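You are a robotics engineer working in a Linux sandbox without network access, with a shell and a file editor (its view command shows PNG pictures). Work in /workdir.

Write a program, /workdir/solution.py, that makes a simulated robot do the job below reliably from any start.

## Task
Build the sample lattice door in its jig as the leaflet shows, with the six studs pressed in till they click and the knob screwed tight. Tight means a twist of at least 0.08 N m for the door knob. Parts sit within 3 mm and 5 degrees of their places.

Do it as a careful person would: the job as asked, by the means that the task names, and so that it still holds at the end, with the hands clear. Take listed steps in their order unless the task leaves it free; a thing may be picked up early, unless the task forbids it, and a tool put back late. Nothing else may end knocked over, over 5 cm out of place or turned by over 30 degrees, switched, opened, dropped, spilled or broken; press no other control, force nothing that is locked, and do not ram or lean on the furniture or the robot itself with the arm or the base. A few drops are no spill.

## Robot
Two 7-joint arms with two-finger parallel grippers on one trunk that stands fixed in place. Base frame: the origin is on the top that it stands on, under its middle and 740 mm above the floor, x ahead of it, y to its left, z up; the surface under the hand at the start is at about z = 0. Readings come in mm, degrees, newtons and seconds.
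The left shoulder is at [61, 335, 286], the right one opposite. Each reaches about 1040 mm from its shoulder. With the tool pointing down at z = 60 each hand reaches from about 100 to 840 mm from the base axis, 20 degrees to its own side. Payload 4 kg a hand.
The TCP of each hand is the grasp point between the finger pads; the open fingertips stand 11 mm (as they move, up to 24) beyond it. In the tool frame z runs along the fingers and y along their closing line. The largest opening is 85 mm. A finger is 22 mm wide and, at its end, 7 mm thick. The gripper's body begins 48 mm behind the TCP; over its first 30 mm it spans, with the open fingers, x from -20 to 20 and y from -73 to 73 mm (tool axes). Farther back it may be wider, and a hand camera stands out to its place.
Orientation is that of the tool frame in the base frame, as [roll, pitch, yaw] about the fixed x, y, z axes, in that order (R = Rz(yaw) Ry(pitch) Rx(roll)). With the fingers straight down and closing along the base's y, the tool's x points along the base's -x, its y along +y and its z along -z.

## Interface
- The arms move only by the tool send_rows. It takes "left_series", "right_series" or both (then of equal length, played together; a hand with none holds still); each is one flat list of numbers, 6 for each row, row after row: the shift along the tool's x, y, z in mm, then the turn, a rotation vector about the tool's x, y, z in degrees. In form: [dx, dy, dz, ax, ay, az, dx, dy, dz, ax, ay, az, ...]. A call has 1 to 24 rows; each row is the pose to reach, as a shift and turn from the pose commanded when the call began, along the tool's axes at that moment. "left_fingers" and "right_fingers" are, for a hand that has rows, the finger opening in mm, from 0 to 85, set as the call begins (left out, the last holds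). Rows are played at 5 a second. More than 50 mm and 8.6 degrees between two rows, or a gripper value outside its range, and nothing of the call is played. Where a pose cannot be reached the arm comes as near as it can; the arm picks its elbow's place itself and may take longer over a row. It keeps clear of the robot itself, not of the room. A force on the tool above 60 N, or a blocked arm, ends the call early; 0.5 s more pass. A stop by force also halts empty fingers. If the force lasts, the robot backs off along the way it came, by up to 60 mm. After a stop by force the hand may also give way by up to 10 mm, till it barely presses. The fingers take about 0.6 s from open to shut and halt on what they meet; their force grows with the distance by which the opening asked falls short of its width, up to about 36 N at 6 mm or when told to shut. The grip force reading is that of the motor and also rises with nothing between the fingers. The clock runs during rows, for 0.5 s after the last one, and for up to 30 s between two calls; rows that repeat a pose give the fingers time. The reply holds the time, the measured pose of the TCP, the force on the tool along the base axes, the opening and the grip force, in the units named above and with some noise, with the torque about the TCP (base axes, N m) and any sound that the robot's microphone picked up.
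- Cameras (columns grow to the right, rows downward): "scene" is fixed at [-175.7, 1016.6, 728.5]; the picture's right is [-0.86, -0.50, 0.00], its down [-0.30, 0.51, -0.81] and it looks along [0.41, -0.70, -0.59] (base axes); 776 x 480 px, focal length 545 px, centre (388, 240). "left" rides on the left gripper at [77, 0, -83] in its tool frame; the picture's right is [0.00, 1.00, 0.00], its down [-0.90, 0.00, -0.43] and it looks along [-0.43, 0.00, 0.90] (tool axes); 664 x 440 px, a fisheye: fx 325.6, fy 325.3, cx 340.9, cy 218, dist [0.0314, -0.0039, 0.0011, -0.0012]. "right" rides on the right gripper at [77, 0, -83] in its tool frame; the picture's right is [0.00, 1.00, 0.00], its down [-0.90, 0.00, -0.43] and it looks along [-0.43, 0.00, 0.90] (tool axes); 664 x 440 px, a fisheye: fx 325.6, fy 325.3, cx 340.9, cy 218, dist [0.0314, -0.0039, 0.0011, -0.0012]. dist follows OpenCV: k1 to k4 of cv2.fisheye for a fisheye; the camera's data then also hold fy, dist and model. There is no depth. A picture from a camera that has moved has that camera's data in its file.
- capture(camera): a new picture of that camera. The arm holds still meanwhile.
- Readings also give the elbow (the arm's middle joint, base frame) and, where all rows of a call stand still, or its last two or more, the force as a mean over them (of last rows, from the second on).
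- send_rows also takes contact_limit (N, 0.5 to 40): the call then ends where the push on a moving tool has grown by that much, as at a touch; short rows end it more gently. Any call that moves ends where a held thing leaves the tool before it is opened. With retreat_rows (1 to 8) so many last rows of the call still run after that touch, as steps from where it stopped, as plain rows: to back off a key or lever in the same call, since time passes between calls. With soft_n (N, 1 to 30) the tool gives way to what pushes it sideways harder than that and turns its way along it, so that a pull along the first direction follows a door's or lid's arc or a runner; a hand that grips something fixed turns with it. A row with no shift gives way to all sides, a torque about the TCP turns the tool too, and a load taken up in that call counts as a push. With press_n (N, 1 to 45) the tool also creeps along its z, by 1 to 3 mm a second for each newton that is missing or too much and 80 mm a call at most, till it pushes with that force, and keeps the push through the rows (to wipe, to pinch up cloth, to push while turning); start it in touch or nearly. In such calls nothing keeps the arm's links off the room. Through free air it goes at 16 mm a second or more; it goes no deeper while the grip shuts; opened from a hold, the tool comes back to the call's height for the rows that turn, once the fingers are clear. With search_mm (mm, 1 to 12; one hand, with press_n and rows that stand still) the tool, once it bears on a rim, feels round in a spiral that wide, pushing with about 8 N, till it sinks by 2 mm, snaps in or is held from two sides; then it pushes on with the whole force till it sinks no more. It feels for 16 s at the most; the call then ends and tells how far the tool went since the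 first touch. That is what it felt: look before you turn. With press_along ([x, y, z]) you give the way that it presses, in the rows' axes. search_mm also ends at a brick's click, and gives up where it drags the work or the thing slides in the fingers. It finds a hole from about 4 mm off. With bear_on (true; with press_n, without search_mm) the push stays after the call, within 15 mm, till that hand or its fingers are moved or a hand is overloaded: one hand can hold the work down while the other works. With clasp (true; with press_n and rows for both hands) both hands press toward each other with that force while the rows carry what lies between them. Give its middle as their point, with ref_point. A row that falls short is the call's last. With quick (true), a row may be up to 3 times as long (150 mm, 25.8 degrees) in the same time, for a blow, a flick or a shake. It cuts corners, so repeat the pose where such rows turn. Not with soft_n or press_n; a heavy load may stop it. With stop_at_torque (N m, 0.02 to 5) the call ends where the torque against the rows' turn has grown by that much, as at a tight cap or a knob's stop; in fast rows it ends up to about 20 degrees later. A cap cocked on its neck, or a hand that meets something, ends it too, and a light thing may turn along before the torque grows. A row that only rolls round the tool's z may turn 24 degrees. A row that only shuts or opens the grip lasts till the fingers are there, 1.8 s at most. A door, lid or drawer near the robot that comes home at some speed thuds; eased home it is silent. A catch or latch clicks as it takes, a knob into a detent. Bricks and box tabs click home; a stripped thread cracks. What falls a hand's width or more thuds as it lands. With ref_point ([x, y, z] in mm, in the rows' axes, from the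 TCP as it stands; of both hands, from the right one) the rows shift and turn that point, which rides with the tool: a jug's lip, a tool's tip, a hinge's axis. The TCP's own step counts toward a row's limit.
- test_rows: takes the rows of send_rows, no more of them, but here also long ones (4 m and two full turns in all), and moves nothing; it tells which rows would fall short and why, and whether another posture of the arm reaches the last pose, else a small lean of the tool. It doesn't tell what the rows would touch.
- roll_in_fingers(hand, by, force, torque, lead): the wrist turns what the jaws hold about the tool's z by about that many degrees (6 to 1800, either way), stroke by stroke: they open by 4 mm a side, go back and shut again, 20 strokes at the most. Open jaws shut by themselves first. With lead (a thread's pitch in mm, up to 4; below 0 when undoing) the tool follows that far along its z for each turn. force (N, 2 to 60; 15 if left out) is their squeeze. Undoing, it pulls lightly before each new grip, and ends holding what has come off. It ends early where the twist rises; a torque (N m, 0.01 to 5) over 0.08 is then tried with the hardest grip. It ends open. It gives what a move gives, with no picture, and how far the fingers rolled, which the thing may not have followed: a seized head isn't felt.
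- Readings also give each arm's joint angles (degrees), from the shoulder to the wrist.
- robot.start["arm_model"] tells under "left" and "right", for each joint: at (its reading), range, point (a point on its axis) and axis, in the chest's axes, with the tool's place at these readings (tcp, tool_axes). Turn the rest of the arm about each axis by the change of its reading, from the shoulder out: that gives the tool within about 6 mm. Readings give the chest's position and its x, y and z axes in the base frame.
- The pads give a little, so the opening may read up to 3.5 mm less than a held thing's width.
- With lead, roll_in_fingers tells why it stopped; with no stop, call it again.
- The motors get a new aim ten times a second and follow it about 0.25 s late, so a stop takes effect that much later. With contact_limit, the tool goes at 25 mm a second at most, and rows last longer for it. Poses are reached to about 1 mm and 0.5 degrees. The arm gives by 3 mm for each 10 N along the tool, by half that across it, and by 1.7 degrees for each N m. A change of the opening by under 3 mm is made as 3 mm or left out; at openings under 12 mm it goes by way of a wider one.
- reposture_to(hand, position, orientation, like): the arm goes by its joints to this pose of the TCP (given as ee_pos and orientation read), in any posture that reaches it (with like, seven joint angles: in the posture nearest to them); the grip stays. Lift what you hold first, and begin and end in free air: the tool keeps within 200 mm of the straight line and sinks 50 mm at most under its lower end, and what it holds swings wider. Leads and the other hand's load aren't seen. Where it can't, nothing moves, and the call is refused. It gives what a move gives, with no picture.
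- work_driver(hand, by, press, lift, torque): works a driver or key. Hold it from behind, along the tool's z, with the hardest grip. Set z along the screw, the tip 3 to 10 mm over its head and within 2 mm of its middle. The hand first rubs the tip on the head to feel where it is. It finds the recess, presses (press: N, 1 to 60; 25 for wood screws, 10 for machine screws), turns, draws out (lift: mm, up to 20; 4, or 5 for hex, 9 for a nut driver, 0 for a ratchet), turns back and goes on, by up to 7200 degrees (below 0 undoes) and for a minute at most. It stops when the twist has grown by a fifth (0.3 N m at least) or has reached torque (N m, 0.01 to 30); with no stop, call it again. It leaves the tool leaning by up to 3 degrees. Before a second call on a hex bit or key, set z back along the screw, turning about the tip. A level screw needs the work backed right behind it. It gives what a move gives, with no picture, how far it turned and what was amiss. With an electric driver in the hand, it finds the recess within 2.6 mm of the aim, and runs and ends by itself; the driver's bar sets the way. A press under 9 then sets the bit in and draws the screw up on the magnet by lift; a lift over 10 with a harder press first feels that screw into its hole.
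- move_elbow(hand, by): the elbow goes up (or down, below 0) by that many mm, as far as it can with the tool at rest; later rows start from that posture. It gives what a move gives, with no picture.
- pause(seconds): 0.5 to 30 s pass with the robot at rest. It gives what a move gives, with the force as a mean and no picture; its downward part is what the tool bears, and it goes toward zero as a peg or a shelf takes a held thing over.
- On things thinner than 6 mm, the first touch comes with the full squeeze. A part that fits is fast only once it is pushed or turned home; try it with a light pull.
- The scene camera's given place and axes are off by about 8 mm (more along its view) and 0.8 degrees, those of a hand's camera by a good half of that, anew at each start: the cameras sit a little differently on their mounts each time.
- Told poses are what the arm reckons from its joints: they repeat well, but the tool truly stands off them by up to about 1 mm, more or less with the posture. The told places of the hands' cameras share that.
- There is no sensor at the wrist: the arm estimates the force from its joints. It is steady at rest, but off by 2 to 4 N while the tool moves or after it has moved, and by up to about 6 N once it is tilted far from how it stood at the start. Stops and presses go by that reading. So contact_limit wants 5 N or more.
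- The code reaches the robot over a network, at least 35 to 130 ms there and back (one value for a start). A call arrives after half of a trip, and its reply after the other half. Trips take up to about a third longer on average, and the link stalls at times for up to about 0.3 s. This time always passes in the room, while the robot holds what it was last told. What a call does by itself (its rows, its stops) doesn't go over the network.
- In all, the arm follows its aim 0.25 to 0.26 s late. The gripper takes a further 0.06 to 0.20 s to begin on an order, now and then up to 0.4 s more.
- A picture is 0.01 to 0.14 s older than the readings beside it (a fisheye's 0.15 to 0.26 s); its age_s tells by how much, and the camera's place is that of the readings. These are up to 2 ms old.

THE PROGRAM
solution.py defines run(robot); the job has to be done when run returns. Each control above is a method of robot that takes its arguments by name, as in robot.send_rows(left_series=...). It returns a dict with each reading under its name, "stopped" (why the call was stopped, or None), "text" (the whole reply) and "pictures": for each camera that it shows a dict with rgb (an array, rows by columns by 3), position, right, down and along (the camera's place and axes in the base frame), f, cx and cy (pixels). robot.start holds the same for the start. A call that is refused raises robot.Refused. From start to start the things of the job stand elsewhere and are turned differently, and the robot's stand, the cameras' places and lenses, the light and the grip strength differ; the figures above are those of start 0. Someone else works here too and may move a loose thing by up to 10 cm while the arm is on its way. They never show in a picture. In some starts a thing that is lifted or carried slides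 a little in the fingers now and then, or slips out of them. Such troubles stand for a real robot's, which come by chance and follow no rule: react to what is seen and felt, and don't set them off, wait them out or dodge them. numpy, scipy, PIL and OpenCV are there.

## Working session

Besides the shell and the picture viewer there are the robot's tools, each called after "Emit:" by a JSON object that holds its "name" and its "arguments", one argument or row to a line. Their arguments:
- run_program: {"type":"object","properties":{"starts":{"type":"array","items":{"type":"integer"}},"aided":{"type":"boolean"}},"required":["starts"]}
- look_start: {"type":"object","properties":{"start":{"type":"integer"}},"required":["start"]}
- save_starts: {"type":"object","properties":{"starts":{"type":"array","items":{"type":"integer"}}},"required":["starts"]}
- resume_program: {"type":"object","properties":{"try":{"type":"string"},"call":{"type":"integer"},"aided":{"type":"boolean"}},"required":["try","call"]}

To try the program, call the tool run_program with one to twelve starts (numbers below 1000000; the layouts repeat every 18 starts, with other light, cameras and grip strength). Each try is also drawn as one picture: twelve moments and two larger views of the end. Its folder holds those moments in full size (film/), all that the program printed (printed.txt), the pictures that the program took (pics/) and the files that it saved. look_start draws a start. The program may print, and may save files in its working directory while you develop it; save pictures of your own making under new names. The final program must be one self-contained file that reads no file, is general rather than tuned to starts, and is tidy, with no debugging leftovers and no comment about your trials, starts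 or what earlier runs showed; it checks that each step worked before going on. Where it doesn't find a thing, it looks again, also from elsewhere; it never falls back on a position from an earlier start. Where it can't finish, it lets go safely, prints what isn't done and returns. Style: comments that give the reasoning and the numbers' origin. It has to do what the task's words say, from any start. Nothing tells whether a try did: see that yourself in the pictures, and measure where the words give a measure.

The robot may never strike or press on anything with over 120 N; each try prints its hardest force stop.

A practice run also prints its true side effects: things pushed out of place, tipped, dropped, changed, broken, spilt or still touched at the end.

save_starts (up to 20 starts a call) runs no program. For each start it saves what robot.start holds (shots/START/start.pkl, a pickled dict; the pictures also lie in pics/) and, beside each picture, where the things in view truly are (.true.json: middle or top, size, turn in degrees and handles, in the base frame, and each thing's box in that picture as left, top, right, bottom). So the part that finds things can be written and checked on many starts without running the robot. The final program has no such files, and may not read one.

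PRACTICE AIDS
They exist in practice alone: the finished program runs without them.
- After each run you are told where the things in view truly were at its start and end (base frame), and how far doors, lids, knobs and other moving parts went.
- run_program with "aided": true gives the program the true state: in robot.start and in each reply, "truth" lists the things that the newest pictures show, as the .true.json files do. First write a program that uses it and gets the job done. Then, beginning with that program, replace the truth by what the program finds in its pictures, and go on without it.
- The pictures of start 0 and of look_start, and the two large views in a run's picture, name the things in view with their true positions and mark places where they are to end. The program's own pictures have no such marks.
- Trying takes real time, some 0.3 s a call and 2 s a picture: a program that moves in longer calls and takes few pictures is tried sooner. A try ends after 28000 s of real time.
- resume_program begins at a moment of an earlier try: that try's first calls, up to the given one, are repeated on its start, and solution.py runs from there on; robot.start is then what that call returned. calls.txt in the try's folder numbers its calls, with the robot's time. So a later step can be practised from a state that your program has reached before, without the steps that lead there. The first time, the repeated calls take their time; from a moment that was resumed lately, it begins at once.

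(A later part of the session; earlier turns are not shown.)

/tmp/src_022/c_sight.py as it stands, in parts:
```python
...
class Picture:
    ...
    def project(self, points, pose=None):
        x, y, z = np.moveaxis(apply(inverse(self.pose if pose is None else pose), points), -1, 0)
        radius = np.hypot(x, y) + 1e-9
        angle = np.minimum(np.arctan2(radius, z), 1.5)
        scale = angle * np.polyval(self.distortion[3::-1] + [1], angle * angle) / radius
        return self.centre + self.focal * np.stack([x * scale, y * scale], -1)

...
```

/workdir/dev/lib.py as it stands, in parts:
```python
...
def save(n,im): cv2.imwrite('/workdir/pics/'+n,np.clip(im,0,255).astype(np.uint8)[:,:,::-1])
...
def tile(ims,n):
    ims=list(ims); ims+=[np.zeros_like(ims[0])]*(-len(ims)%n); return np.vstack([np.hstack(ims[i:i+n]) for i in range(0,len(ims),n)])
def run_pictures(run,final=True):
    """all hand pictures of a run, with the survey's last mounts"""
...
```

Emit:
{"name": "run_program", "arguments": {
  "starts": [1,4,6,9,15,0,3,8,10,11,13,16],
  "aided": true
}}

```text
start 1: the program ran to its end; ended at 1365 s after 605 calls; force stops 0; side effects: none; picture: runs/022_start1/film.png
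truly, at the start (base frame, mm): hinge stile middle [481.0, 518.0, 11.0], turned -91.0 degrees; lock stile middle [488.0, 148.0, 16.0], turned -90.0 degrees; kick rail middle [272.0, 686.0, 10.0], turned -80.0 degrees; lock rail middle [305.0, 622.0, 10.0], turned -90.0 degrees; head rail middle [379.0, 801.0, 10.0], turned 95.0 degrees; muntin middle [280.0, 743.0, 6.0], turned -4.0 degrees; raised panel middle [147.0, -199.0, 9.0], turned -154.0 degrees; long lattice bar middle [378.0, -15.0, 6.0], turned -87.0 degrees; raised panel middle [307.0, -122.0, 9.0], turned 118.0 degrees; long lattice bar middle [535.0, -113.0, 6.0], turned 47.0 degrees; short lattice bar middle [135.0, 142.0, 6.0], turned 164.0 degrees; short lattice bar middle [175.0, 310.0, 6.0], turned 142.0 degrees; short lattice bar middle [265.0, 60.0, 6.0], turned -123.0 degrees; door stud middle [184.0, 568.0, 7.0], turned 147.0 degrees; door stud middle [199.0, 751.0, 7.0], turned -94.0 degrees; door stud middle [541.0, 606.0, 7.0], turned 36.0 degrees
truly, at the end (base frame, mm): hinge stile middle [398.0, 320.0, 23.0], turned -90.0 degrees; lock stile middle [254.0, 320.0, 28.0], turned -90.0 degrees; kick rail middle [325.0, 474.0, 22.0], turned -90.0 degrees; lock rail middle [325.0, 368.0, 22.0], turned -90.0 degrees; head rail middle [325.0, 164.0, 22.0], turned -90.0 degrees; muntin middle [280.0, 743.0, 6.0], turned -4.0 degrees; raised panel middle [147.0, -199.0, 9.0], turned -154.0 degrees; long lattice bar middle [378.0, -15.0, 6.0], turned -87.0 degrees; raised panel middle [307.0, -122.0, 9.0], turned 118.0 degrees; long lattice bar middle [535.0, -113.0, 6.0], turned 47.0 degrees; short lattice bar middle [135.0, 142.0, 6.0], turned 164.0 degrees; short lattice bar middle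 [175.0, 310.0, 6.0], turned 142.0 degrees; short lattice bar middle [265.0, 60.0, 6.0], turned -123.0 degrees; door stud middle [396.0, 476.0, 32.0], turned 149.0 degrees; door stud middle [254.0, 365.0, 32.0], turned -146.0 degrees; door stud middle [396.0, 164.0, 32.0], turned -126.0 degrees
Trying again: the fingers did not close on the stud as they should
Trying again: left the tool (test)
Trying again: left the tool (test)
Trying again: left the tool (test)
Trying again: left the tool (test)
Trying again: left the tool (test)
Trying again: left the tool (test)
Trying again: left the tool (test)
The door is built.

start 4: the program ran to its end; ended at 1231 s after 568 calls; force stops 0; side effects: none; picture: runs/022_start4/film.png
truly, at the start (base frame, mm): hinge stile middle [487.0, 210.0, 11.0], turned -90.0 degrees; lock stile middle [465.0, -200.0, 16.0], turned -88.0 degrees; kick rail middle [238.0, 361.0, 10.0], turned -104.0 degrees; lock rail middle [290.0, 501.0, 10.0], turned 99.0 degrees; head rail middle [299.0, 279.0, 10.0], turned -80.0 degrees; muntin middle [458.0, 519.0, 6.0], turned 180.0 degrees; raised panel middle [303.0, -348.0, 9.0], turned 18.0 degrees; long lattice bar middle [385.0, -289.0, 6.0], turned -97.0 degrees; raised panel middle [168.0, -347.0, 9.0], turned 80.0 degrees; long lattice bar middle [422.0, -305.0, 6.0], turned -90.0 degrees; short lattice bar middle [141.0, -84.0, 6.0], turned -56.0 degrees; short lattice bar middle [455.0, -493.0, 6.0], turned 70.0 degrees; short lattice bar middle [224.0, -214.0, 6.0], turned -123.0 degrees; door stud middle [218.0, 439.0, 7.0], turned -1.0 degrees; door stud middle [363.0, 367.0, 7.0], turned 112.0 degrees; door stud middle [444.0, 163.0, 7.0], turned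 127.0 degrees
truly, at the end (base frame, mm): hinge stile middle [399.0, 20.0, 23.0], turned -90.0 degrees; lock stile middle [254.0, 20.0, 28.0], turned -90.0 degrees; kick rail middle [325.0, 173.0, 22.0], turned -90.0 degrees; lock rail middle [325.0, 67.0, 22.0], turned -90.0 degrees; head rail middle [325.0, -136.0, 22.0], turned -90.0 degrees; muntin middle [458.0, 519.0, 6.0], turned 180.0 degrees; raised panel middle [303.0, -348.0, 9.0], turned 18.0 degrees; long lattice bar middle [385.0, -289.0, 6.0], turned -97.0 degrees; raised panel middle [168.0, -347.0, 9.0], turned 80.0 degrees; long lattice bar middle [422.0, -305.0, 6.0], turned -90.0 degrees; short lattice bar middle [141.0, -84.0, 6.0], turned -56.0 degrees; short lattice bar middle [455.0, -493.0, 6.0], turned 70.0 degrees; short lattice bar middle [224.0, -214.0, 6.0], turned -123.0 degrees; door stud middle [254.0, 176.0, 32.0], turned -136.0 degrees; door stud middle [396.0, 65.0, 32.0], turned 166.0 degrees; door stud middle [396.0, -136.0, 32.0], turned -44.0 degrees
Trying again: left the tool (test)
Trying again: left the tool (test)
Trying again: left the tool (test)
Trying again: left the tool (test)
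Trying again: left the tool (test)
Trying again: left the tool (test)
Trying again: left the tool (test)
Trying again: there is no way for the stud
The door is built.

start 6: the program ran to its end; ended at 1907 s after 690 calls; force stops 0; side effects: none; picture: runs/022_start6/film.png
truly, at the start (base frame, mm): hinge stile middle [437.0, 460.0, 11.0], turned -90.0 degrees; lock stile middle [408.0, 87.0, 16.0], turned -89.0 degrees; kick rail middle [218.0, 749.0, 10.0], turned -105.0 degrees; lock rail middle [114.0, 614.0, 10.0], turned -63.0 degrees; head rail middle [261.0, 501.0, 10.0], turned -91.0 degrees; muntin middle [452.0, 718.0, 6.0], turned 66.0 degrees; raised panel middle [203.0, -75.0, 9.0], turned 9.0 degrees; long lattice bar middle [345.0, -49.0, 6.0], turned -89.0 degrees; raised panel middle [109.0, -74.0, 9.0], turned 86.0 degrees; long lattice bar middle [372.0, -55.0, 6.0], turned -90.0 degrees; short lattice bar middle [259.0, 40.0, 6.0], turned -98.0 degrees; short lattice bar middle [232.0, 0.0, 6.0], turned -90.0 degrees; short lattice bar middle [127.0, 166.0, 6.0], turned -170.0 degrees; door stud middle [495.0, 638.0, 7.0], turned -137.0 degrees; door stud middle [520.0, 515.0, 7.0], turned 39.0 degrees; door stud middle [249.0, 646.0, 7.0], turned -65.0 degrees
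truly, at the end (base frame, mm): hinge stile middle [348.0, 270.0, 23.0], turned -90.0 degrees; lock stile middle [204.0, 270.0, 28.0], turned -90.0 degrees; kick rail middle [275.0, 424.0, 22.0], turned -90.0 degrees; lock rail middle [275.0, 317.0, 22.0], turned -90.0 degrees; head rail middle [275.0, 114.0, 22.0], turned -90.0 degrees; muntin middle [452.0, 718.0, 6.0], turned 66.0 degrees; raised panel middle [203.0, -75.0, 9.0], turned 9.0 degrees; long lattice bar middle [345.0, -49.0, 6.0], turned -89.0 degrees; raised panel middle [109.0, -74.0, 9.0], turned 86.0 degrees; long lattice bar middle [372.0, -55.0, 6.0], turned -90.0 degrees; short lattice bar middle [259.0, 40.0, 6.0], turned -98.0 degrees; short lattice bar middle [232.0, 0.0, 6.0], turned -90.0 degrees; short lattice bar middle [127.0, 166.0, 6.0], turned -170.0 degrees; door stud middle [346.0, 426.0, 32.0], turned 133.0 degrees; door stud middle [345.0, 114.0, 32.0], turned -46.0 degrees; door stud middle [345.0, 315.0, 32.0], turned -115.0 degrees
Trying again: left the tool (test)
Trying again: left the tool (test)
Trying again: left the tool (test)
Trying again: left the tool (test)
Trying again: left the tool (test)
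Trying again: left the tool (test)
CAP

start 9: the program ran to its end; ended at 1900 s after 640 calls; force stops 0; side effects: none; picture: runs/022_start9/film.png
truly, at the start (base frame, mm): hinge stile middle [542.0, 593.0, 11.0], turned -98.0 degrees; lock stile middle [427.0, -71.0, 16.0], turned -90.0 degrees; kick rail middle [75.0, 506.0, 10.0], turned -16.0 degrees; lock rail middle [260.0, 474.0, 10.0], turned -86.0 degrees; head rail middle [225.0, 400.0, 10.0], turned -92.0 degrees; muntin middle [195.0, 592.0, 6.0], turned -106.0 degrees; raised panel middle [227.0, -238.0, 9.0], turned -21.0 degrees; long lattice bar middle [313.0, -185.0, 6.0], turned -85.0 degrees; raised panel middle [193.0, -367.0, 9.0], turned -178.0 degrees; long lattice bar middle [374.0, -196.0, 6.0], turned -97.0 degrees; short lattice bar middle [129.0, 89.0, 6.0], turned 180.0 degrees; short lattice bar middle [197.0, -114.0, 6.0], turned 46.0 degrees; short lattice bar middle [125.0, -18.0, 6.0], turned -103.0 degrees; door stud middle [421.0, 662.0, 7.0], turned -62.0 degrees; door stud middle [439.0, 488.0, 7.0], turned -124.0 degrees; door stud middle [442.0, 288.0, 7.0], turned -152.0 degrees
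truly, at the end (base frame, mm): hinge stile middle [348.0, 170.0, 23.0], turned -90.0 degrees; lock stile middle [204.0, 170.0, 28.0], turned -90.0 degrees; kick rail middle [275.0, 324.0, 22.0], turned -90.0 degrees; lock rail middle [274.0, 218.0, 22.0], turned -90.0 degrees; head rail middle [275.0, 14.0, 22.0], turned -90.0 degrees; muntin middle [195.0, 592.0, 6.0], turned -106.0 degrees; raised panel middle [227.0, -238.0, 9.0], turned -21.0 degrees; long lattice bar middle [313.0, -185.0, 6.0], turned -85.0 degrees; raised panel middle [193.0, -367.0, 9.0], turned -178.0 degrees; long lattice bar middle [374.0, -196.0, 6.0], turned -97.0 degrees; short lattice bar middle [129.0, 89.0, 6.0], turned 180.0 degrees; short lattice bar middle [197.0, -114.0, 6.0], turned 46.0 degrees; short lattice bar middle [125.0, -18.0, 6.0], turned -103.0 degrees; door stud middle [346.0, 215.0, 32.0], turned -166.0 degrees; door stud middle [346.0, 326.0, 32.0], turned 130.0 degrees; door stud middle [204.0, 216.0, 32.0], turned 112.0 degrees
Trying again: left the tool (test)
Trying again: left the tool (test)
Trying again: left the tool (test)
Trying again: left the tool (test)
Trying again: left the tool (test)
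Trying again: left the tool (test)
CAP

start 15: the program ran to its end; ended at 1475 s after 518 calls; force stops 0; side effects: none; picture: runs/022_start15/film.png
truly, at the start (base frame, mm): hinge stile middle [479.0, 754.0, 11.0], turned 89.0 degrees; lock stile middle [468.0, 252.0, 16.0], turned -87.0 degrees; kick rail middle [299.0, 790.0, 10.0], turned -93.0 degrees; lock rail middle [281.0, 716.0, 10.0], turned -97.0 degrees; head rail middle [305.0, 660.0, 10.0], turned -90.0 degrees; muntin middle [217.0, 865.0, 6.0], turned 5.0 degrees; raised panel middle [351.0, 23.0, 9.0], turned 163.0 degrees; long lattice bar middle [212.0, 150.0, 6.0], turned -177.0 degrees; raised panel middle [130.0, -73.0, 9.0], turned -149.0 degrees; long lattice bar middle [422.0, 95.0, 6.0], turned -90.0 degrees; short lattice bar middle [201.0, 213.0, 6.0], turned -105.0 degrees; short lattice bar middle [54.0, 138.0, 6.0], turned -22.0 degrees; short lattice bar middle [288.0, 96.0, 6.0], turned -94.0 degrees; door stud middle [365.0, 889.0, 7.0], turned 150.0 degrees; door stud middle [247.0, 622.0, 7.0], turned 168.0 degrees; door stud middle [532.0, 782.0, 7.0], turned 125.0 degrees
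truly, at the end (base frame, mm): hinge stile middle [399.0, 420.0, 23.0], turned -90.0 degrees; lock stile middle [254.0, 420.0, 28.0], turned -90.0 degrees; kick rail middle [325.0, 574.0, 22.0], turned -90.0 degrees; lock rail middle [325.0, 468.0, 22.0], turned -90.0 degrees; head rail middle [325.0, 264.0, 22.0], turned -90.0 degrees; muntin middle [217.0, 865.0, 6.0], turned 5.0 degrees; raised panel middle [351.0, 23.0, 9.0], turned 163.0 degrees; long lattice bar middle [212.0, 150.0, 6.0], turned -177.0 degrees; raised panel middle [130.0, -73.0, 9.0], turned -149.0 degrees; long lattice bar middle [422.0, 95.0, 6.0], turned -90.0 degrees; short lattice bar middle [201.0, 213.0, 6.0], turned -105.0 degrees; short lattice bar middle [54.0, 138.0, 6.0], turned -22.0 degrees; short lattice bar middle [288.0, 96.0, 6.0], turned -94.0 degrees; door stud middle [396.0, 465.0, 32.0], turned 127.0 degrees; door stud middle [290.0, 550.0, 22.0], turned -127.0 degrees; door stud middle [396.0, 576.0, 32.0], turned 121.0 degrees
Trying again: left the tool (test)
Trying again: left the tool (test)
Trying again: left the tool (test)
Trying again: left the tool (test)
Trying again: left the tool (test)
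Trying again: no arm can take a stud to its place
Trying again: no arm can take a stud to its place
Trying again: no arm can take a stud to its place
Trying again: no arm can take a stud to its place
Trying again: no arm can take a stud to its place
Trying again: no arm can take a stud to its place
Trying again: no arm can take a stud to its place
Trying again: no arm can take a stud to its place
Trying again: no arm can take a stud to its place
Trying again: no arm can take a stud to its place
Trying again: no arm can take a stud to its place
Trying again: no arm can take a stud to its place
Trying again: no arm can take a stud to its place
Trying again: no arm can take a stud to its place
Trying again: no arm can take a stud to its place
Stopped: no arm can take a stud to its place
Not done: stud (not fast), stud (not fast), stud (not fast), stud (not fast), stud, stud

start 0: the program ran to its end; ended at 2212 s after 860 calls; force stops 0; side effects: none; picture: runs/022_start0/film.png
truly, at the start (base frame, mm): hinge stile middle [567.0, 529.0, 11.0], turned 92.0 degrees; lock stile middle [479.0, -62.0, 16.0], turned -87.0 degrees; kick rail middle [290.0, 428.0, 10.0], turned 102.0 degrees; lock rail middle [492.0, 288.0, 10.0], turned -178.0 degrees; head rail middle [305.0, 360.0, 10.0], turned -90.0 degrees; muntin middle [165.0, 596.0, 6.0], turned 102.0 degrees; raised panel middle [179.0, -261.0, 9.0], turned 50.0 degrees; long lattice bar middle [404.0, -170.0, 6.0], turned 108.0 degrees; raised panel middle [169.0, -371.0, 9.0], turned 179.0 degrees; long lattice bar middle [429.0, -357.0, 6.0], turned -164.0 degrees; short lattice bar middle [278.0, -131.0, 6.0], turned 79.0 degrees; short lattice bar middle [577.0, -199.0, 6.0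], turned 13.0 degrees; short lattice bar middle [95.0, -28.0, 6.0], turned 178.0 degrees; door stud middle [346.0, 525.0, 7.0], turned 164.0 degrees; door stud middle [259.0, 318.0, 7.0], turned 88.0 degrees; door stud middle [474.0, 423.0, 7.0], turned 90.0 degrees
truly, at the end (base frame, mm): hinge stile middle [399.0, 120.0, 23.0], turned -90.0 degrees; lock stile middle [254.0, 120.0, 28.0], turned -90.0 degrees; kick rail middle [325.0, 274.0, 22.0], turned -90.0 degrees; lock rail middle [325.0, 168.0, 22.0], turned -90.0 degrees; head rail middle [325.0, -36.0, 22.0], turned -90.0 degrees; muntin middle [325.0, 221.0, 28.0], turned -90.0 degrees; raised panel middle [358.0, 221.0, 31.0], turned 90.0 degrees; long lattice bar middle [305.0, 65.0, 28.0], turned 90.0 degrees; raised panel middle [292.0, 221.0, 31.0], turned 90.0 degrees; long lattice bar middle [345.0, 65.0, 28.0], turned -90.0 degrees; short lattice bar middle [325.0, 65.0, 28.0], turned -90.0 degrees; short lattice bar middle [325.0, 108.0, 28.0], turned 90.0 degrees; short lattice bar middle [326.0, 22.0, 28.0], turned -90.0 degrees; door stud middle [346.0, 525.0, 7.0], turned 164.0 degrees; door stud middle [259.0, 318.0, 7.0], turned 88.0 degrees; door stud middle [364.0, 588.0, 7.0], turned -92.0 degrees
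Trying again: the left arm was stopped: stopped in row 4 (left hand): the held thing left the tool; the commanded pose is now the measured one
Trying again: the right arm was stopped: stopped in row 5 (right hand): the held thing left the tool; the commanded pose is now the measured one
Trying again: left the tool (test)
Trying again: left the tool (test)
Trying again: left the tool (test)
Trying again: left the tool (test)
Trying again: left the tool (test)
Trying again: left the tool (test)
Trying again: no arm can take a knob to its place
Trying again: the fingers did not close on the knob as they should
Trying again: no arm can take a knob to its place
Trying again: no arm can take a knob to its place
Trying again: no arm can take a knob to its place
Trying again: the fingers did not close on the knob as they should
Trying again: no arm can take a knob to its place
Trying again: no arm can take a knob to its place
Trying again: no arm can take a knob to its place
Trying again: no arm can take a knob to its place
Trying again: the fingers did not close on the knob as they should
Trying again: the fingers did not close on the knob as they should
Trying again: the fingers did not close on the knob as they should
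Stopped: the fingers did not close on the knob as they should
Not done: knob

start 3: the program ran to its end; ended at 1698 s after 678 calls; force stops 0; side effects: none; picture: runs/022_start3/film.png
truly, at the start (base frame, mm): hinge stile middle [484.0, 173.0, 11.0], turned 89.0 degrees; lock stile middle [485.0, -266.0, 16.0], turned -89.0 degrees; kick rail middle [305.0, 278.0, 10.0], turned -90.0 degrees; lock rail middle [303.0, 223.0, 10.0], turned -87.0 degrees; head rail middle [289.0, 166.0, 10.0], turned -92.0 degrees; muntin middle [424.0, 406.0, 6.0], turned -166.0 degrees; raised panel middle [230.0, -450.0, 9.0], turned -6.0 degrees; long lattice bar middle [458.0, -577.0, 6.0], turned 172.0 degrees; raised panel middle [191.0, -562.0, 9.0], turned -166.0 degrees; long lattice bar middle [477.0, -470.0, 6.0], turned -5.0 degrees; short lattice bar middle [440.0, -368.0, 6.0], turned 6.0 degrees; short lattice bar middle [228.0, -322.0, 6.0], turned -111.0 degrees; short lattice bar middle [310.0, -389.0, 6.0], turned -98.0 degrees; door stud middle [161.0, 321.0, 7.0], turned 70.0 degrees; door stud middle [166.0, 103.0, 7.0], turned -157.0 degrees; door stud middle [547.0, 148.0, 7.0], turned 21.0 degrees
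truly, at the end (base frame, mm): hinge stile middle [399.0, -80.0, 23.0], turned -90.0 degrees; lock stile middle [254.0, -80.0, 28.0], turned -90.0 degrees; kick rail middle [325.0, 74.0, 22.0], turned -90.0 degrees; lock rail middle [325.0, -32.0, 22.0], turned -90.0 degrees; head rail middle [325.0, -236.0, 22.0], turned -90.0 degrees; muntin middle [324.0, 20.0, 28.0], turned -90.0 degrees; raised panel middle [292.0, 20.0, 31.0], turned 90.0 degrees; long lattice bar middle [345.0, -135.0, 28.0], turned 90.0 degrees; long lattice bar middle [305.0, -135.0, 28.0], turned -90.0 degrees; short lattice bar middle [325.0, -92.0, 28.0], turned 90.0 degrees; short lattice bar middle [325.0, -179.0, 28.0], turned -90.0 degrees; short lattice bar middle [325.0, -135.0, 28.0], turned -90.0 degrees; door stud middle [161.0, 321.0, 7.0], turned 70.0 degrees; door stud middle [166.0, 103.0, 7.0], turned -157.0 degrees; door stud middle [547.0, 148.0, 7.0], turned 21.0 degrees; door stud middle [230.0, 360.0, 7.0], turned -152.0 degrees
Trying again: left the tool (test)
Trying again: left the tool (test)
Trying again: left the tool (test)
Trying again: left the tool (test)
Trying again: left the tool (test)
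Trying again: left the tool (test)
Trying again: left the tool (test)
Trying again: no arm can take a knob to its place
Trying again: no arm can take a knob to its place
Trying again: no arm can take a knob to its place
Trying again: no arm can take a knob to its place
Trying again: no arm can take a knob to its place
Trying again: no arm can take a knob to its place
Trying again: no arm can take a knob to its place
Trying again: no arm can take a knob to its place
Trying again: no arm can take a knob to its place
Trying again: no arm can take a knob to its place
Trying again: no arm can take a knob to its place
Trying again: no arm can take a knob to its place
Trying again: no arm can take a knob to its place
Stopped: no arm can take a knob to its place
Not done: knob

start 8: the program ran to its end; ended at 2408 s after 865 calls; force stops 0; side effects: none; picture: runs/022_start8/film.png
truly, at the start (base frame, mm): hinge stile middle [502.0, 100.0, 11.0], turned -90.0 degrees; lock stile middle [489.0, -323.0, 16.0], turned 95.0 degrees; kick rail middle [305.0, 278.0, 10.0], turned -90.0 degrees; lock rail middle [305.0, 223.0, 10.0], turned -90.0 degrees; head rail middle [90.0, 171.0, 10.0], turned 168.0 degrees; muntin middle [176.0, 369.0, 6.0], turned 116.0 degrees; raised panel middle [203.0, -445.0, 9.0], turned 4.0 degrees; long lattice bar middle [390.0, -426.0, 6.0], turned -96.0 degrees; raised panel middle [244.0, -570.0, 9.0], turned -79.0 degrees; long lattice bar middle [210.0, -276.0, 6.0], turned -179.0 degrees; short lattice bar middle [242.0, -336.0, 6.0], turned -111.0 degrees; short lattice bar middle [428.0, -362.0, 6.0], turned 1.0 degrees; short lattice bar middle [246.0, -389.0, 6.0], turned -88.0 degrees; door stud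 middle [332.0, 159.0, 7.0], turned 168.0 degrees; door stud middle [343.0, 414.0, 7.0], turned -30.0 degrees; door stud middle [591.0, 281.0, 7.0], turned 48.0 degrees
truly, at the end (base frame, mm): hinge stile middle [399.0, -80.0, 23.0], turned -90.0 degrees; lock stile middle [254.0, -80.0, 28.0], turned -90.0 degrees; kick rail middle [326.0, 74.0, 22.0], turned -90.0 degrees; lock rail middle [325.0, -33.0, 22.0], turned -90.0 degrees; head rail middle [325.0, -236.0, 22.0], turned -90.0 degrees; muntin middle [326.0, 21.0, 28.0], turned -90.0 degrees; raised panel middle [292.0, 21.0, 31.0], turned 90.0 degrees; long lattice bar middle [305.0, -135.0, 28.0], turned 90.0 degrees; raised panel middle [358.0, 20.0, 31.0], turned 90.0 degrees; long lattice bar middle [345.0, -135.0, 28.0], turned -90.0 degrees; short lattice bar middle [325.0, -92.0, 28.0], turned -90.0 degrees; short lattice bar middle [325.0, -136.0, 28.0], turned 90.0 degrees; short lattice bar middle [325.0, -179.0, 28.0], turned -90.0 degrees; door stud middle [341.0, 126.0, 7.0], turned -154.0 degrees; door stud middle [343.0, 414.0, 7.0], turned -30.0 degrees; door stud middle [591.0, 281.0, 7.0], turned 48.0 degrees
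Trying again: left the tool (test)
Trying again: left the tool (test)
Trying again: no arm gets over the spot
Trying again: left the tool (test)
Trying again: left the tool (test)
Trying again: left the tool (test)
Trying again: left the tool (test)
Trying again: no arm gets over the spot
Trying again: left the tool (test)
Trying again: no arm can take a knob to its place
Trying again: no arm can take a knob to its place
Trying again: the fingers did not close on the knob as they should
Trying again: the fingers did not close on the knob as they should
Trying again: the fingers did not close on the knob as they should
Trying again: the fingers did not close on the knob as they should
Trying again: no arm can take a knob to its place
CAP

start 10: the program ran to its end; ended at 1575 s after 759 calls; force stops 0; side effects: none; picture: runs/022_start10/film.png
truly, at the start (base frame, mm): hinge stile middle [498.0, 709.0, 11.0], turned -88.0 degrees; lock stile middle [489.0, 351.0, 16.0], turned -85.0 degrees; kick rail middle [296.0, 883.0, 10.0], turned -85.0 degrees; lock rail middle [308.0, 823.0, 10.0], turned -88.0 degrees; head rail middle [305.0, 760.0, 10.0], turned -90.0 degrees; muntin middle [226.0, 975.0, 6.0], turned -35.0 degrees; raised panel middle [310.0, 114.0, 9.0], turned -168.0 degrees; long lattice bar middle [385.0, 168.0, 6.0], turned -91.0 degrees; raised panel middle [96.0, 164.0, 9.0], turned -51.0 degrees; long lattice bar middle [424.0, 165.0, 6.0], turned -95.0 degrees; short lattice bar middle [170.0, 335.0, 6.0], turned 35.0 degrees; short lattice bar middle [271.0, 210.0, 6.0], turned -108.0 degrees; short lattice bar middle [221.0, 8.0, 6.0], turned -76.0 degrees; door stud middle [412.0, 989.0, 7.0], turned -164.0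 degrees; door stud middle [142.0, 727.0, 7.0], turned 46.0 degrees; door stud middle [435.0, 706.0, 7.0], turned -106.0 degrees
truly, at the end (base frame, mm): hinge stile middle [398.0, 520.0, 23.0], turned -90.0 degrees; lock stile middle [254.0, 520.0, 28.0], turned -90.0 degrees; kick rail middle [325.0, 674.0, 22.0], turned -90.0 degrees; lock rail middle [325.0, 568.0, 22.0], turned -90.0 degrees; head rail middle [325.0, 364.0, 22.0], turned -90.0 degrees; muntin middle [325.0, 621.0, 28.0], turned 90.0 degrees; raised panel middle [358.0, 621.0, 31.0], turned -90.0 degrees; long lattice bar middle [345.0, 464.0, 28.0], turned -90.0 degrees; raised panel middle [292.0, 621.0, 31.0], turned -89.0 degrees; long lattice bar middle [305.0, 465.0, 28.0], turned -90.0 degrees; short lattice bar middle [325.0, 421.0, 28.0], turned 90.0 degrees; short lattice bar middle [325.0, 465.0, 28.0], turned 90.0 degrees; short lattice bar middle [325.0, 508.0, 28.0], turned -90.0 degrees; door stud middle [412.0, 989.0, 7.0], turned -164.0 degrees; door stud middle [142.0, 727.0, 7.0], turned 46.0 degrees; door stud middle [435.0, 706.0, 7.0], turned -106.0 degrees
Trying again: left the tool (test)
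Trying again: left the tool (test)
Trying again: left the tool (test)
Trying again: the left arm was stopped: stopped in row 5 (left hand): the held thing left the tool; the commanded pose is now the measured one
Trying again: the fingers met something on their way down to the long bar
Trying again: left the tool (test)
Trying again: the left arm was stopped: stopped in row 9 (left hand): the held thing left the tool; the commanded pose is now the measured one
Trying again: left the tool (test)
Trying again: left the tool (test)
The door is built.

start 11: the program ran to its end; ended at 1445 s after 686 calls; force stops 0; side effects: none; picture: runs/022_start11/film.png
truly, at the start (base frame, mm): hinge stile middle [492.0, 439.0, 11.0], turned -89.0 degrees; lock stile middle [471.0, 46.0, 16.0], turned -90.0 degrees; kick rail middle [288.0, 589.0, 10.0], turned -90.0 degrees; lock rail middle [216.0, 510.0, 10.0], turned -89.0 degrees; head rail middle [305.0, 460.0, 10.0], turned -90.0 degrees; muntin middle [331.0, 681.0, 6.0], turned -84.0 degrees; raised panel middle [311.0, -109.0, 9.0], turned -59.0 degrees; long lattice bar middle [385.0, -80.0, 6.0], turned -88.0 degrees; raised panel middle [118.0, -183.0, 9.0], turned 43.0 degrees; long lattice bar middle [424.0, -80.0, 6.0], turned -93.0 degrees; short lattice bar middle [234.0, -1.0, 6.0], turned -112.0 degrees; short lattice bar middle [309.0, -244.0, 6.0], turned 8.0 degrees; short lattice bar middle [220.0, -155.0, 6.0], turned 7.0 degrees; door stud middle [129.0, 655.0, 7.0], turned 143.0 degrees; door stud middle [189.0, 688.0, 7.0], turned -46.0 degrees; door stud middle [256.0, 423.0, 7.0], turned 164.0 degrees
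truly, at the end (base frame, mm): hinge stile middle [398.0, 220.0, 23.0], turned -90.0 degrees; lock stile middle [254.0, 220.0, 28.0], turned -90.0 degrees; kick rail middle [325.0, 374.0, 22.0], turned -90.0 degrees; lock rail middle [325.0, 268.0, 22.0], turned -90.0 degrees; head rail middle [325.0, 64.0, 22.0], turned -90.0 degrees; muntin middle [325.0, 321.0, 28.0], turned -90.0 degrees; raised panel middle [358.0, 321.0, 31.0], turned -90.0 degrees; long lattice bar middle [305.0, 165.0, 28.0], turned -90.0 degrees; raised panel middle [293.0, 321.0, 31.0], turned 90.0 degrees; long lattice bar middle [345.0, 165.0, 28.0], turned -90.0 degrees; short lattice bar middle [325.0, 208.0, 28.0], turned -90.0 degrees; short lattice bar middle [325.0, 122.0, 28.0], turned 90.0 degrees; short lattice bar middle [325.0, 165.0, 28.0], turned 90.0 degrees; door stud middle [129.0, 655.0, 7.0], turned 143.0 degrees; door stud middle [189.0, 688.0, 7.0], turned -46.0 degrees; door stud middle [256.0, 423.0, 7.0], turned 164.0 degrees
Trying again: left the tool (test)
Trying again: left the tool (test)
Trying again: left the tool (test)
Trying again: left the tool (test)
Trying again: left the tool (test)
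Trying again: left the tool (test)
Trying again: left the tool (test)
Trying again: no arm can take a knob to its place
Trying again: no arm can take a knob to its place
Trying again: no arm can take a knob to its place
Trying again: no arm can take a knob to its place
Trying again: no arm can take a knob to its place
Trying again: no arm can take a knob to its place
Trying again: no arm can take a knob to its place
Trying again: no arm can take a knob to its place
Trying again: no arm can take a knob to its place
Trying again: no arm can take a knob to its place
Trying again: no arm can take a knob to its place
Trying again: no arm can take a knob to its place
Trying again: no arm can take a knob to its place
Stopped: no arm can take a knob to its place
Not done: knob

start 13: the program ran to its end; ended at 1742 s after 797 calls; force stops 0; side effects: none; picture: runs/022_start13/film.png
truly, at the start (base frame, mm): hinge stile middle [476.0, 530.0, 11.0], turned 91.0 degrees; lock stile middle [481.0, 31.0, 16.0], turned -89.0 degrees; kick rail middle [362.0, 651.0, 10.0], turned 2.0 degrees; lock rail middle [305.0, 522.0, 10.0], turned -90.0 degrees; head rail middle [291.0, 443.0, 11.0], turned -73.0 degrees; muntin middle [83.0, 479.0, 6.0], turned 71.0 degrees; raised panel middle [327.0, -270.0, 9.0], turned 87.0 degrees; long lattice bar middle [376.0, -87.0, 6.0], turned -91.0 degrees; raised panel middle [121.0, -235.0, 9.0], turned -157.0 degrees; long lattice bar middle [589.0, -165.0, 6.0], turned -109.0 degrees; short lattice bar middle [276.0, -53.0, 6.0], turned -81.0 degrees; short lattice bar middle [138.0, 105.0, 6.0], turned 10.0 degrees; short lattice bar middle [267.0, -152.0, 6.0], turned 174.0 degrees; door stud middle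 [577.0, 684.0, 7.0], turned -173.0 degrees; door stud middle [565.0, 556.0, 7.0], turned -2.0 degrees; door stud middle [253.0, 697.0, 7.0], turned -113.0 degrees
truly, at the end (base frame, mm): hinge stile middle [399.0, 220.0, 23.0], turned -90.0 degrees; lock stile middle [254.0, 220.0, 28.0], turned -90.0 degrees; kick rail middle [325.0, 374.0, 22.0], turned -90.0 degrees; lock rail middle [325.0, 268.0, 22.0], turned -90.0 degrees; head rail middle [325.0, 64.0, 22.0], turned -90.0 degrees; muntin middle [325.0, 321.0, 28.0], turned -90.0 degrees; raised panel middle [357.0, 321.0, 31.0], turned 90.0 degrees; long lattice bar middle [305.0, 165.0, 28.0], turned -90.0 degrees; raised panel middle [293.0, 320.0, 31.0], turned -90.0 degrees; long lattice bar middle [345.0, 165.0, 28.0], turned 90.0 degrees; short lattice bar middle [325.0, 208.0, 28.0], turned -90.0 degrees; short lattice bar middle [325.0, 121.0, 28.0], turned 90.0 degrees; short lattice bar middle [325.0, 165.0, 28.0], turned 90.0 degrees; door stud middle [577.0, 684.0, 7.0], turned -173.0 degrees; door stud middle [565.0, 556.0, 7.0], turned -2.0 degrees; door stud middle [253.0, 697.0, 7.0], turned -113.0 degrees
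Trying again: left the tool (test)
Trying again: left the tool (test)
Trying again: left the tool (test)
Trying again: left the tool (test)
Trying again: left the tool (test)
Trying again: left the tool (test)
Trying again: left the tool (test)
Trying again: the knob has tipped in the fingers
Trying again: the knob has tipped in the fingers
Trying again: the knob has tipped in the fingers
Trying again: the knob does not sit in its place
The door is built.

start 16: the program ran to its end; ended at 1598 s after 726 calls; force stops 0; side effects: none; picture: runs/022_start16/film.png
truly, at the start (base frame, mm): hinge stile middle [487.0, 210.0, 11.0], turned -90.0 degrees; lock stile middle [485.0, -152.0, 16.0], turned -88.0 degrees; kick rail middle [445.0, 509.0, 10.0], turned 86.0 degrees; lock rail middle [308.0, 319.0, 10.0], turned -84.0 degrees; head rail middle [305.0, 260.0, 10.0], turned -90.0 degrees; muntin middle [170.0, 313.0, 6.0], turned -100.0 degrees; raised panel middle [297.0, -349.0, 9.0], turned 4.0 degrees; long lattice bar middle [369.0, -286.0, 6.0], turned -90.0 degrees; raised panel middle [337.0, -461.0, 9.0], turned -71.0 degrees; long lattice bar middle [503.0, -410.0, 6.0], turned -43.0 degrees; short lattice bar middle [146.0, -86.0, 6.0], turned -35.0 degrees; short lattice bar middle [183.0, -215.0, 6.0], turned -90.0 degrees; short lattice bar middle [252.0, -253.0, 6.0], turned 84.0 degrees; door stud middle [137.0, 228.0, 7.0], turned 39.0 degrees; door stud middle [304.0, 224.0, 7.0], turned 30.0 degrees; door stud middle [441.0, 151.0, 7.0], turned 156.0 degrees
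truly, at the end (base frame, mm): hinge stile middle [398.0, 20.0, 23.0], turned -90.0 degrees; lock stile middle [254.0, 20.0, 28.0], turned -90.0 degrees; kick rail middle [325.0, 174.0, 22.0], turned -90.0 degrees; lock rail middle [325.0, 67.0, 22.0], turned -90.0 degrees; head rail middle [325.0, -136.0, 22.0], turned -90.0 degrees; muntin middle [325.0, 120.0, 28.0], turned -90.0 degrees; raised panel middle [357.0, 121.0, 31.0], turned 90.0 degrees; long lattice bar middle [345.0, -35.0, 28.0], turned -90.0 degrees; raised panel middle [292.0, 120.0, 31.0], turned -90.0 degrees; long lattice bar middle [305.0, -35.0, 28.0], turned -90.0 degrees; short lattice bar middle [325.0, 8.0, 28.0], turned -90.0 degrees; short lattice bar middle [325.0, -78.0, 28.0], turned -90.0 degrees; short lattice bar middle [325.0, -36.0, 28.0], turned 90.0 degrees; door stud middle [137.0, 228.0, 7.0], turned 39.0 degrees; door stud middle [304.0, 224.0, 7.0], turned 30.0 degrees; door stud middle [441.0, 151.0, 7.0], turned 156.0 degrees
Trying again: left the tool (test)
Trying again: left the tool (test)
Trying again: left the tool (test)
Trying again: left the tool (test)
Trying again: no arm gets over the spot
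Trying again: left the tool (test)
Trying again: left the tool (test)
Trying again: left the tool (test)
Trying again: no arm can take a knob to its place
Trying again: no arm can take a knob to its place
Trying again: no arm can take a knob to its place
Trying again: no arm can take a knob to its place
Trying again: no arm can take a knob to its place
Trying again: no arm can take a knob to its place
Trying again: no arm can take a knob to its place
Trying again: no arm can take a knob to its place
Trying again: no arm can take a knob to its place
Trying again: no arm can take a knob to its place
Trying again: no arm can take a knob to its place
Trying again: no arm can take a knob to its place
Trying again: no arm can take a knob to its place
Stopped: no arm can take a knob to its place
Not done: knob
```

```bash
cd /workdir; for n in 0 3 8 11 16 13 10; do echo "=== $n"; awk '/TEST drop knob/{f=1} f' runs/022_start$n/log.txt | grep -E "PLAN|TEST|found|inspected|MISHAP|HAND|picture" | cut -c1-110 | head -9; done
```

```text
=== 0
1328.2 TEST drop knob [304.4 -32.4  54.6]
1329.5 MISHAP left the tool (test)
1332.9   picture 122 left
1336.7   picture 123 left
1368.6   picture 124 left
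1370.9   picture 125 left
1370.9 found knob [275.3   5.6  -0. ] -172.0 0.46 90
1402.9   picture 126 left
1404.9   picture 127 left
=== 3
1534.9 TEST drop knob [ 315.6 -141.6   55.1]
1536.2 MISHAP left the tool (test)
1539.6   picture 125 right
1541.6   picture 126 right
1541.6 found knob [ 325.3 -159.4   17.9] -70.5 0.64 90
1573.5   picture 127 right
1575.6   picture 128 right
1583.6   picture 129 right
1583.6 inspected knob 90 [ 0.6 -0.1 -2.3  0.1 -0.1 -0.8] 0.73 29.33
=== 8
1612.0 TEST drop knob [ 304.5 -127.5   54.9]
1613.4 MISHAP left the tool (test)
1617.1   picture 115 right
1619.4   picture 116 right
1651.6   picture 117 right
1663.0   picture 118 right
1704.1   picture 119 right
1708.6   picture 120 right
1713.8   picture 121 right
=== 11
1243.8 TEST drop knob [271.9 212.1  54.1]
1245.0 MISHAP left the tool (test)
1248.4   picture 117 left
1250.5   picture 118 left
1250.5 found knob [285.9 240.2  14.3] 90.4 0.52 90
1282.5   picture 119 left
1284.6   picture 120 left
1309.1   picture 121 left
1309.1 inspected knob 90 [ 0.8  0.1  0.1  0.  -0.9  0.4] 0.67 15.05
=== 16
1367.0 TEST drop knob [ 361.8 -132.1   55. ]
1368.3 MISHAP left the tool (test)
1372.0   picture 125 right
1373.9   picture 126 right
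1405.8   picture 127 right
1408.0   picture 128 right
1408.0 found knob [ 361.6 -100.1   18.7] 51.1 0.63 90
1440.0   picture 129 right
1442.3   picture 130 right
=== 13
1292.2 TEST drop knob [330.4 135.8  54.9]
1293.5 MISHAP left the tool (test)
1297.2   picture 116 left
1299.2   picture 117 left
1299.2 found knob [320.2 153.4  24.7] 122.4 0.64 90
1331.2   picture 118 left
1333.4   picture 119 left
1333.4 PLAN knob right detour [320.2 153.4  24.7] [ 4.6 -1.3 37.2] 51.5
1362.0   picture 120 right
=== 10
1414.8 TEST drop knob [418.6 441.1  55.9]
1416.1 MISHAP left the tool (test)
1419.9   picture 131 left
1422.0   picture 132 left
1422.0 found knob [487.2 406.4  -0.1] -150.2 0.72 90
1436.2   picture 133 left
1438.2   picture 134 left
1459.6 PLAN knob left seat [487.2 406.4  -0.1] [10.   0.  28.7] 16.0
1468.6   picture 135 left
```

```bash
cd /workdir/dev; cat > t60.py <<'E'
from lib import *
ims=[]
for a in sys.argv[2:]:
    run,ns,xyz=a.split(':'); P=run_pictures(run); h=int(sys.argv[1])
    for n in ns.split(','):
        p=P[int(n)-1](); u=p.project(np.array(eval(xyz),float)).astype(int); im=cv2.copyMakeBorder(p.rgb,h,h,h,h,cv2.BORDER_CONSTANT)
        ims.append(cv2.resize(im[u[1]:u[1]+2*h,u[0]:u[0]+2*h],(330,330),interpolation=cv2.INTER_CUBIC))
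save('p.png',tile(ims,4))
E
python3 t60.py 75 022_start0:122,123:300,-10,25 022_start3:125,126:325,-159,25 022_start8:115,116:305,-127,25 022_start11:117,118:286,240,25 022_start16:125,126:361,-100,25 022_start13:116,117:320,153,25
```

```text
(no output)
```

View /workdir/pics/p.png

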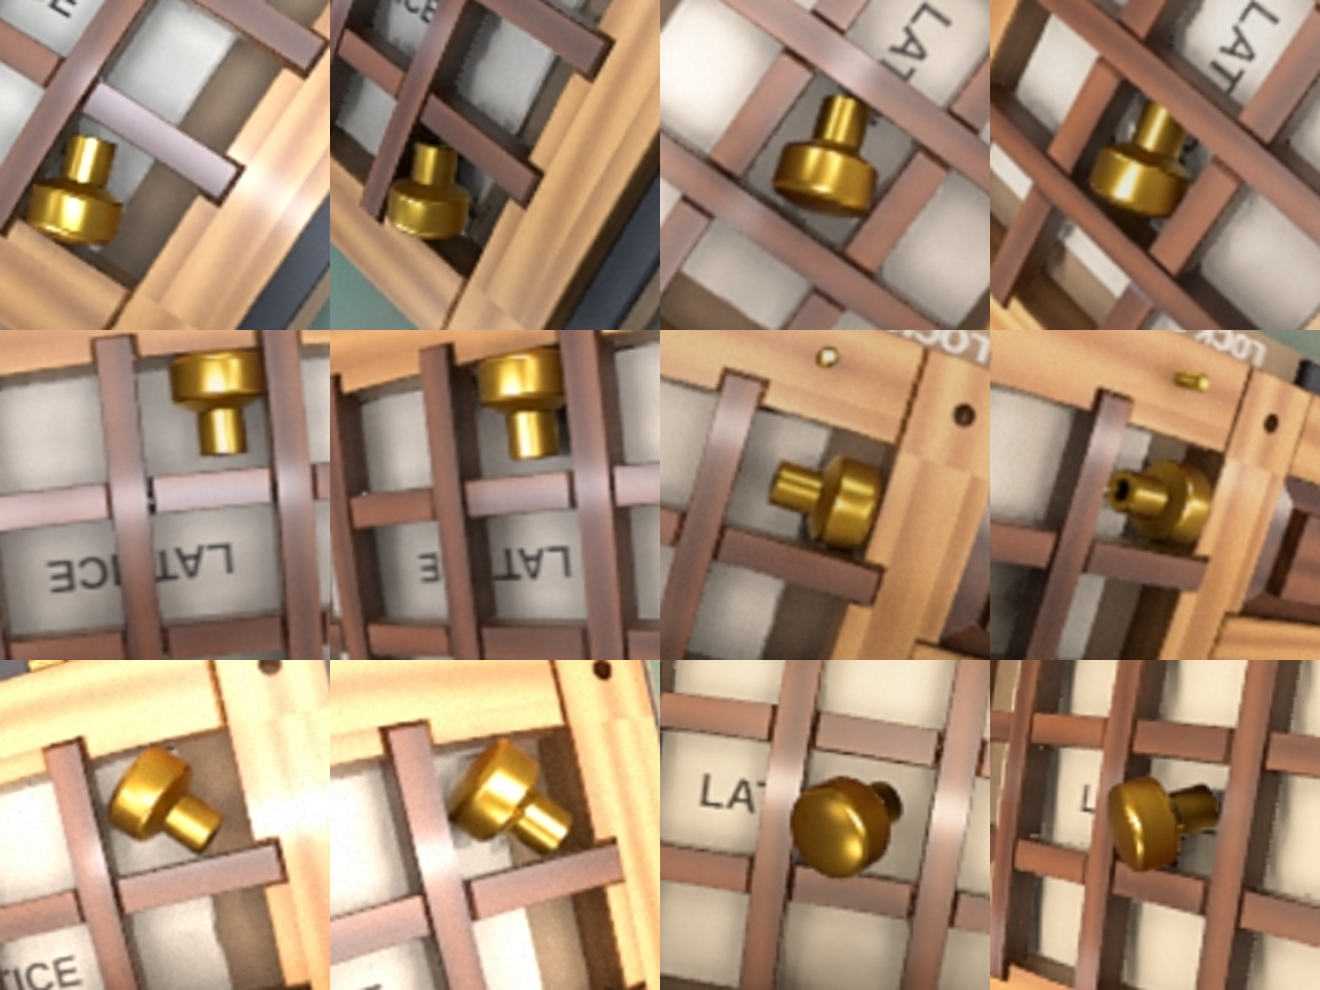

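```bash
cd /workdir; for n in 1 4 6 9 15; do echo "=== $n"; awk '/TEST drop stud/{t=$1; printf "%s %s %s %s:", $1,$5,$6,$7; f=1; next} f&&/picture/{n++; if(n<=4) printf " p%s",$3} f&&/found stud/{$1=sprintf("+%d",$1-t); print " n=" n, $0; f=0; n=0}' runs/022_start$n/log.txt; echo; done | cut -c1-150; grep -E "inspected|PLAN|MISH" runs/022_start15/log.txt | tail -34 | head -8 | cut -c1-120
```

```text
=== 1
601.3 [390. 454.2 66.9]: p51 p52 n=2 +8 found stud [472.6 457.1 0.3] -1.5 0.72 0
693.5 [369.7 428.3 66.1]: p61 p62 n=2 +16 found stud [362.4 446.5 17.4] 55.8 0.69 0
846.2 [403.4 251.2 68.5]: p72 p73 n=2 +7 found stud [434.6 254.7 -0.1] 88.9 0.7 0
974.1 [261.3 515.6 62.7]: p84 p85 n=2 +7 found stud [269.1 575.3 0.3] -65.9 0.73 0
1088.6 [237.4 365.7 62.4]: p95 p96 n=2 +8 found stud [175.9 379.3 0.1] 90.3 0.73 0
1250.4 [239.8 107.5 62.6]: p108 p109 n=2 +7 found stud [278.3 116.1 -0.1] 87.3 0.74 0

=== 4
540.3 [319.3 243.4 54.: p48 p49 n=2 +7 found stud [328.8 254.5 0.1] -118.0 0.71 0
625.0 [417.4 184.5 87.: p58 p59 n=2 +7 found stud [436.4 217.2 -0. ] -164.5 0.71 0
706.0 [303.6 -23.1 59.5]: p68 p69 n=2 +7 found stud [320.6 21. 17.8] -98.2 0.67 0
856.0 [166.2 182.4 61.2]: p81 p82 p83 p84 n=4 +33 found stud [108.9 59. 0. ] 66.7 0.7 0
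972.9 [219.7 78.7 66.2]: p94 p95 n=2 +8 found stud [215. 83. 0.1] 117.3 0.69 0
1122.2 [ 232.2 -431.4: p106 p107 n=2 +7 found stud [ 221.6 -370.4 0. ] -74.9 0.68 0

=== 6
598.1 [344.4 421.8 69.1]: p48 p49 p50 n=3 +10 found stud [384.6 415.5 -0. ] -108.0 0.72 0
688.0 [234. 482.8 58.8]: p59 p60 n=2 +8 found stud [229.4 499.3 0.1] -66.6 0.72 0
783.4 [231.2 502.6 63.4]: p69 p70 p71 p72 n=4 +31 found stud [104.7 521.3 0. ] -97.2 0.65 0
1037.2 [107.5 737.9 54.4]: p87 p88 n=2 +8 found stud [102.9 683.2 0.1] 84.2 0.75 0
1127.6 [193.7 357.7 70.4]: p96 p97 p98 p99 n=11 +113 found stud [358. 801.4 -0. ] 10.1 0.45 0

=== 9
542.8 [379.4 409.2 63.7]: p46 p47 n=2 +8 found stud [405.3 353. 0.2] -118.0 0.73 0
605.3 [314.2 191.8 63.3]: p54 p55 p56 p57 n=32 +456 found stud [339.4 -57.5 -0. ] -91.3 0.56 0
1075.3 [379.1 163.9 58.3]: p86 p87 n=2 +7 found stud [394. 158.6 0.2] 58.7 0.72 0
1199.2 [217.6 369.2 58.9]: p98 p99 n=2 +8 found stud [193.5 429.7 0.1] -80.6 0.72 0
1390.4 [215.4 216.3 63.: p109 p110 n=2 +8 found stud [198.8 263.5 32.2] -78.8 0.64 0

=== 15
550.2 [358.4 528.2 60.8]: p48 p49 p50 p51 n=4 +28 found stud [289.5 548.7 17.5] -166.7 0.51 0
664.3 [402.7 486.9 66.6]: p60 p61 p62 p63978.6 [381.1 321.2 63.1]: n=33 +29 found stud [279.8 390. 15.8] 105.4 0.52 0
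1193.2 [262.3 565.1 68.8]: p103 p104 n=2 +8 found stud [244. 645.6 0.1] -80.1 0.7 0

1180.5 inspected stud 0 [-0.3  3.8  0.  -0.   0.  -0.1] 0.73 21.67
1194.5 MISHAP left the tool (test)
1214.1 PLAN stud left seat [244.  645.6   0.1] [14.5  0.  28.4] 30.0
1223.6 inspected stud 0 [-0.4 -0.5 -0.   0.   0.  -0.3] 0.72 18.61
1257.3 inspected stud 0 [  1.7   0.3  -2.3   0.2  -3.3 -13.1] 0.6 12.02
1257.3 MISHAP no arm can take a stud to its place
1270.2 inspected stud 0 [ 0.   0.1  0.3 -0.  -1.4 -0.4] 0.59 11.37
1270.2 MISHAP no arm can take a stud to its place
```

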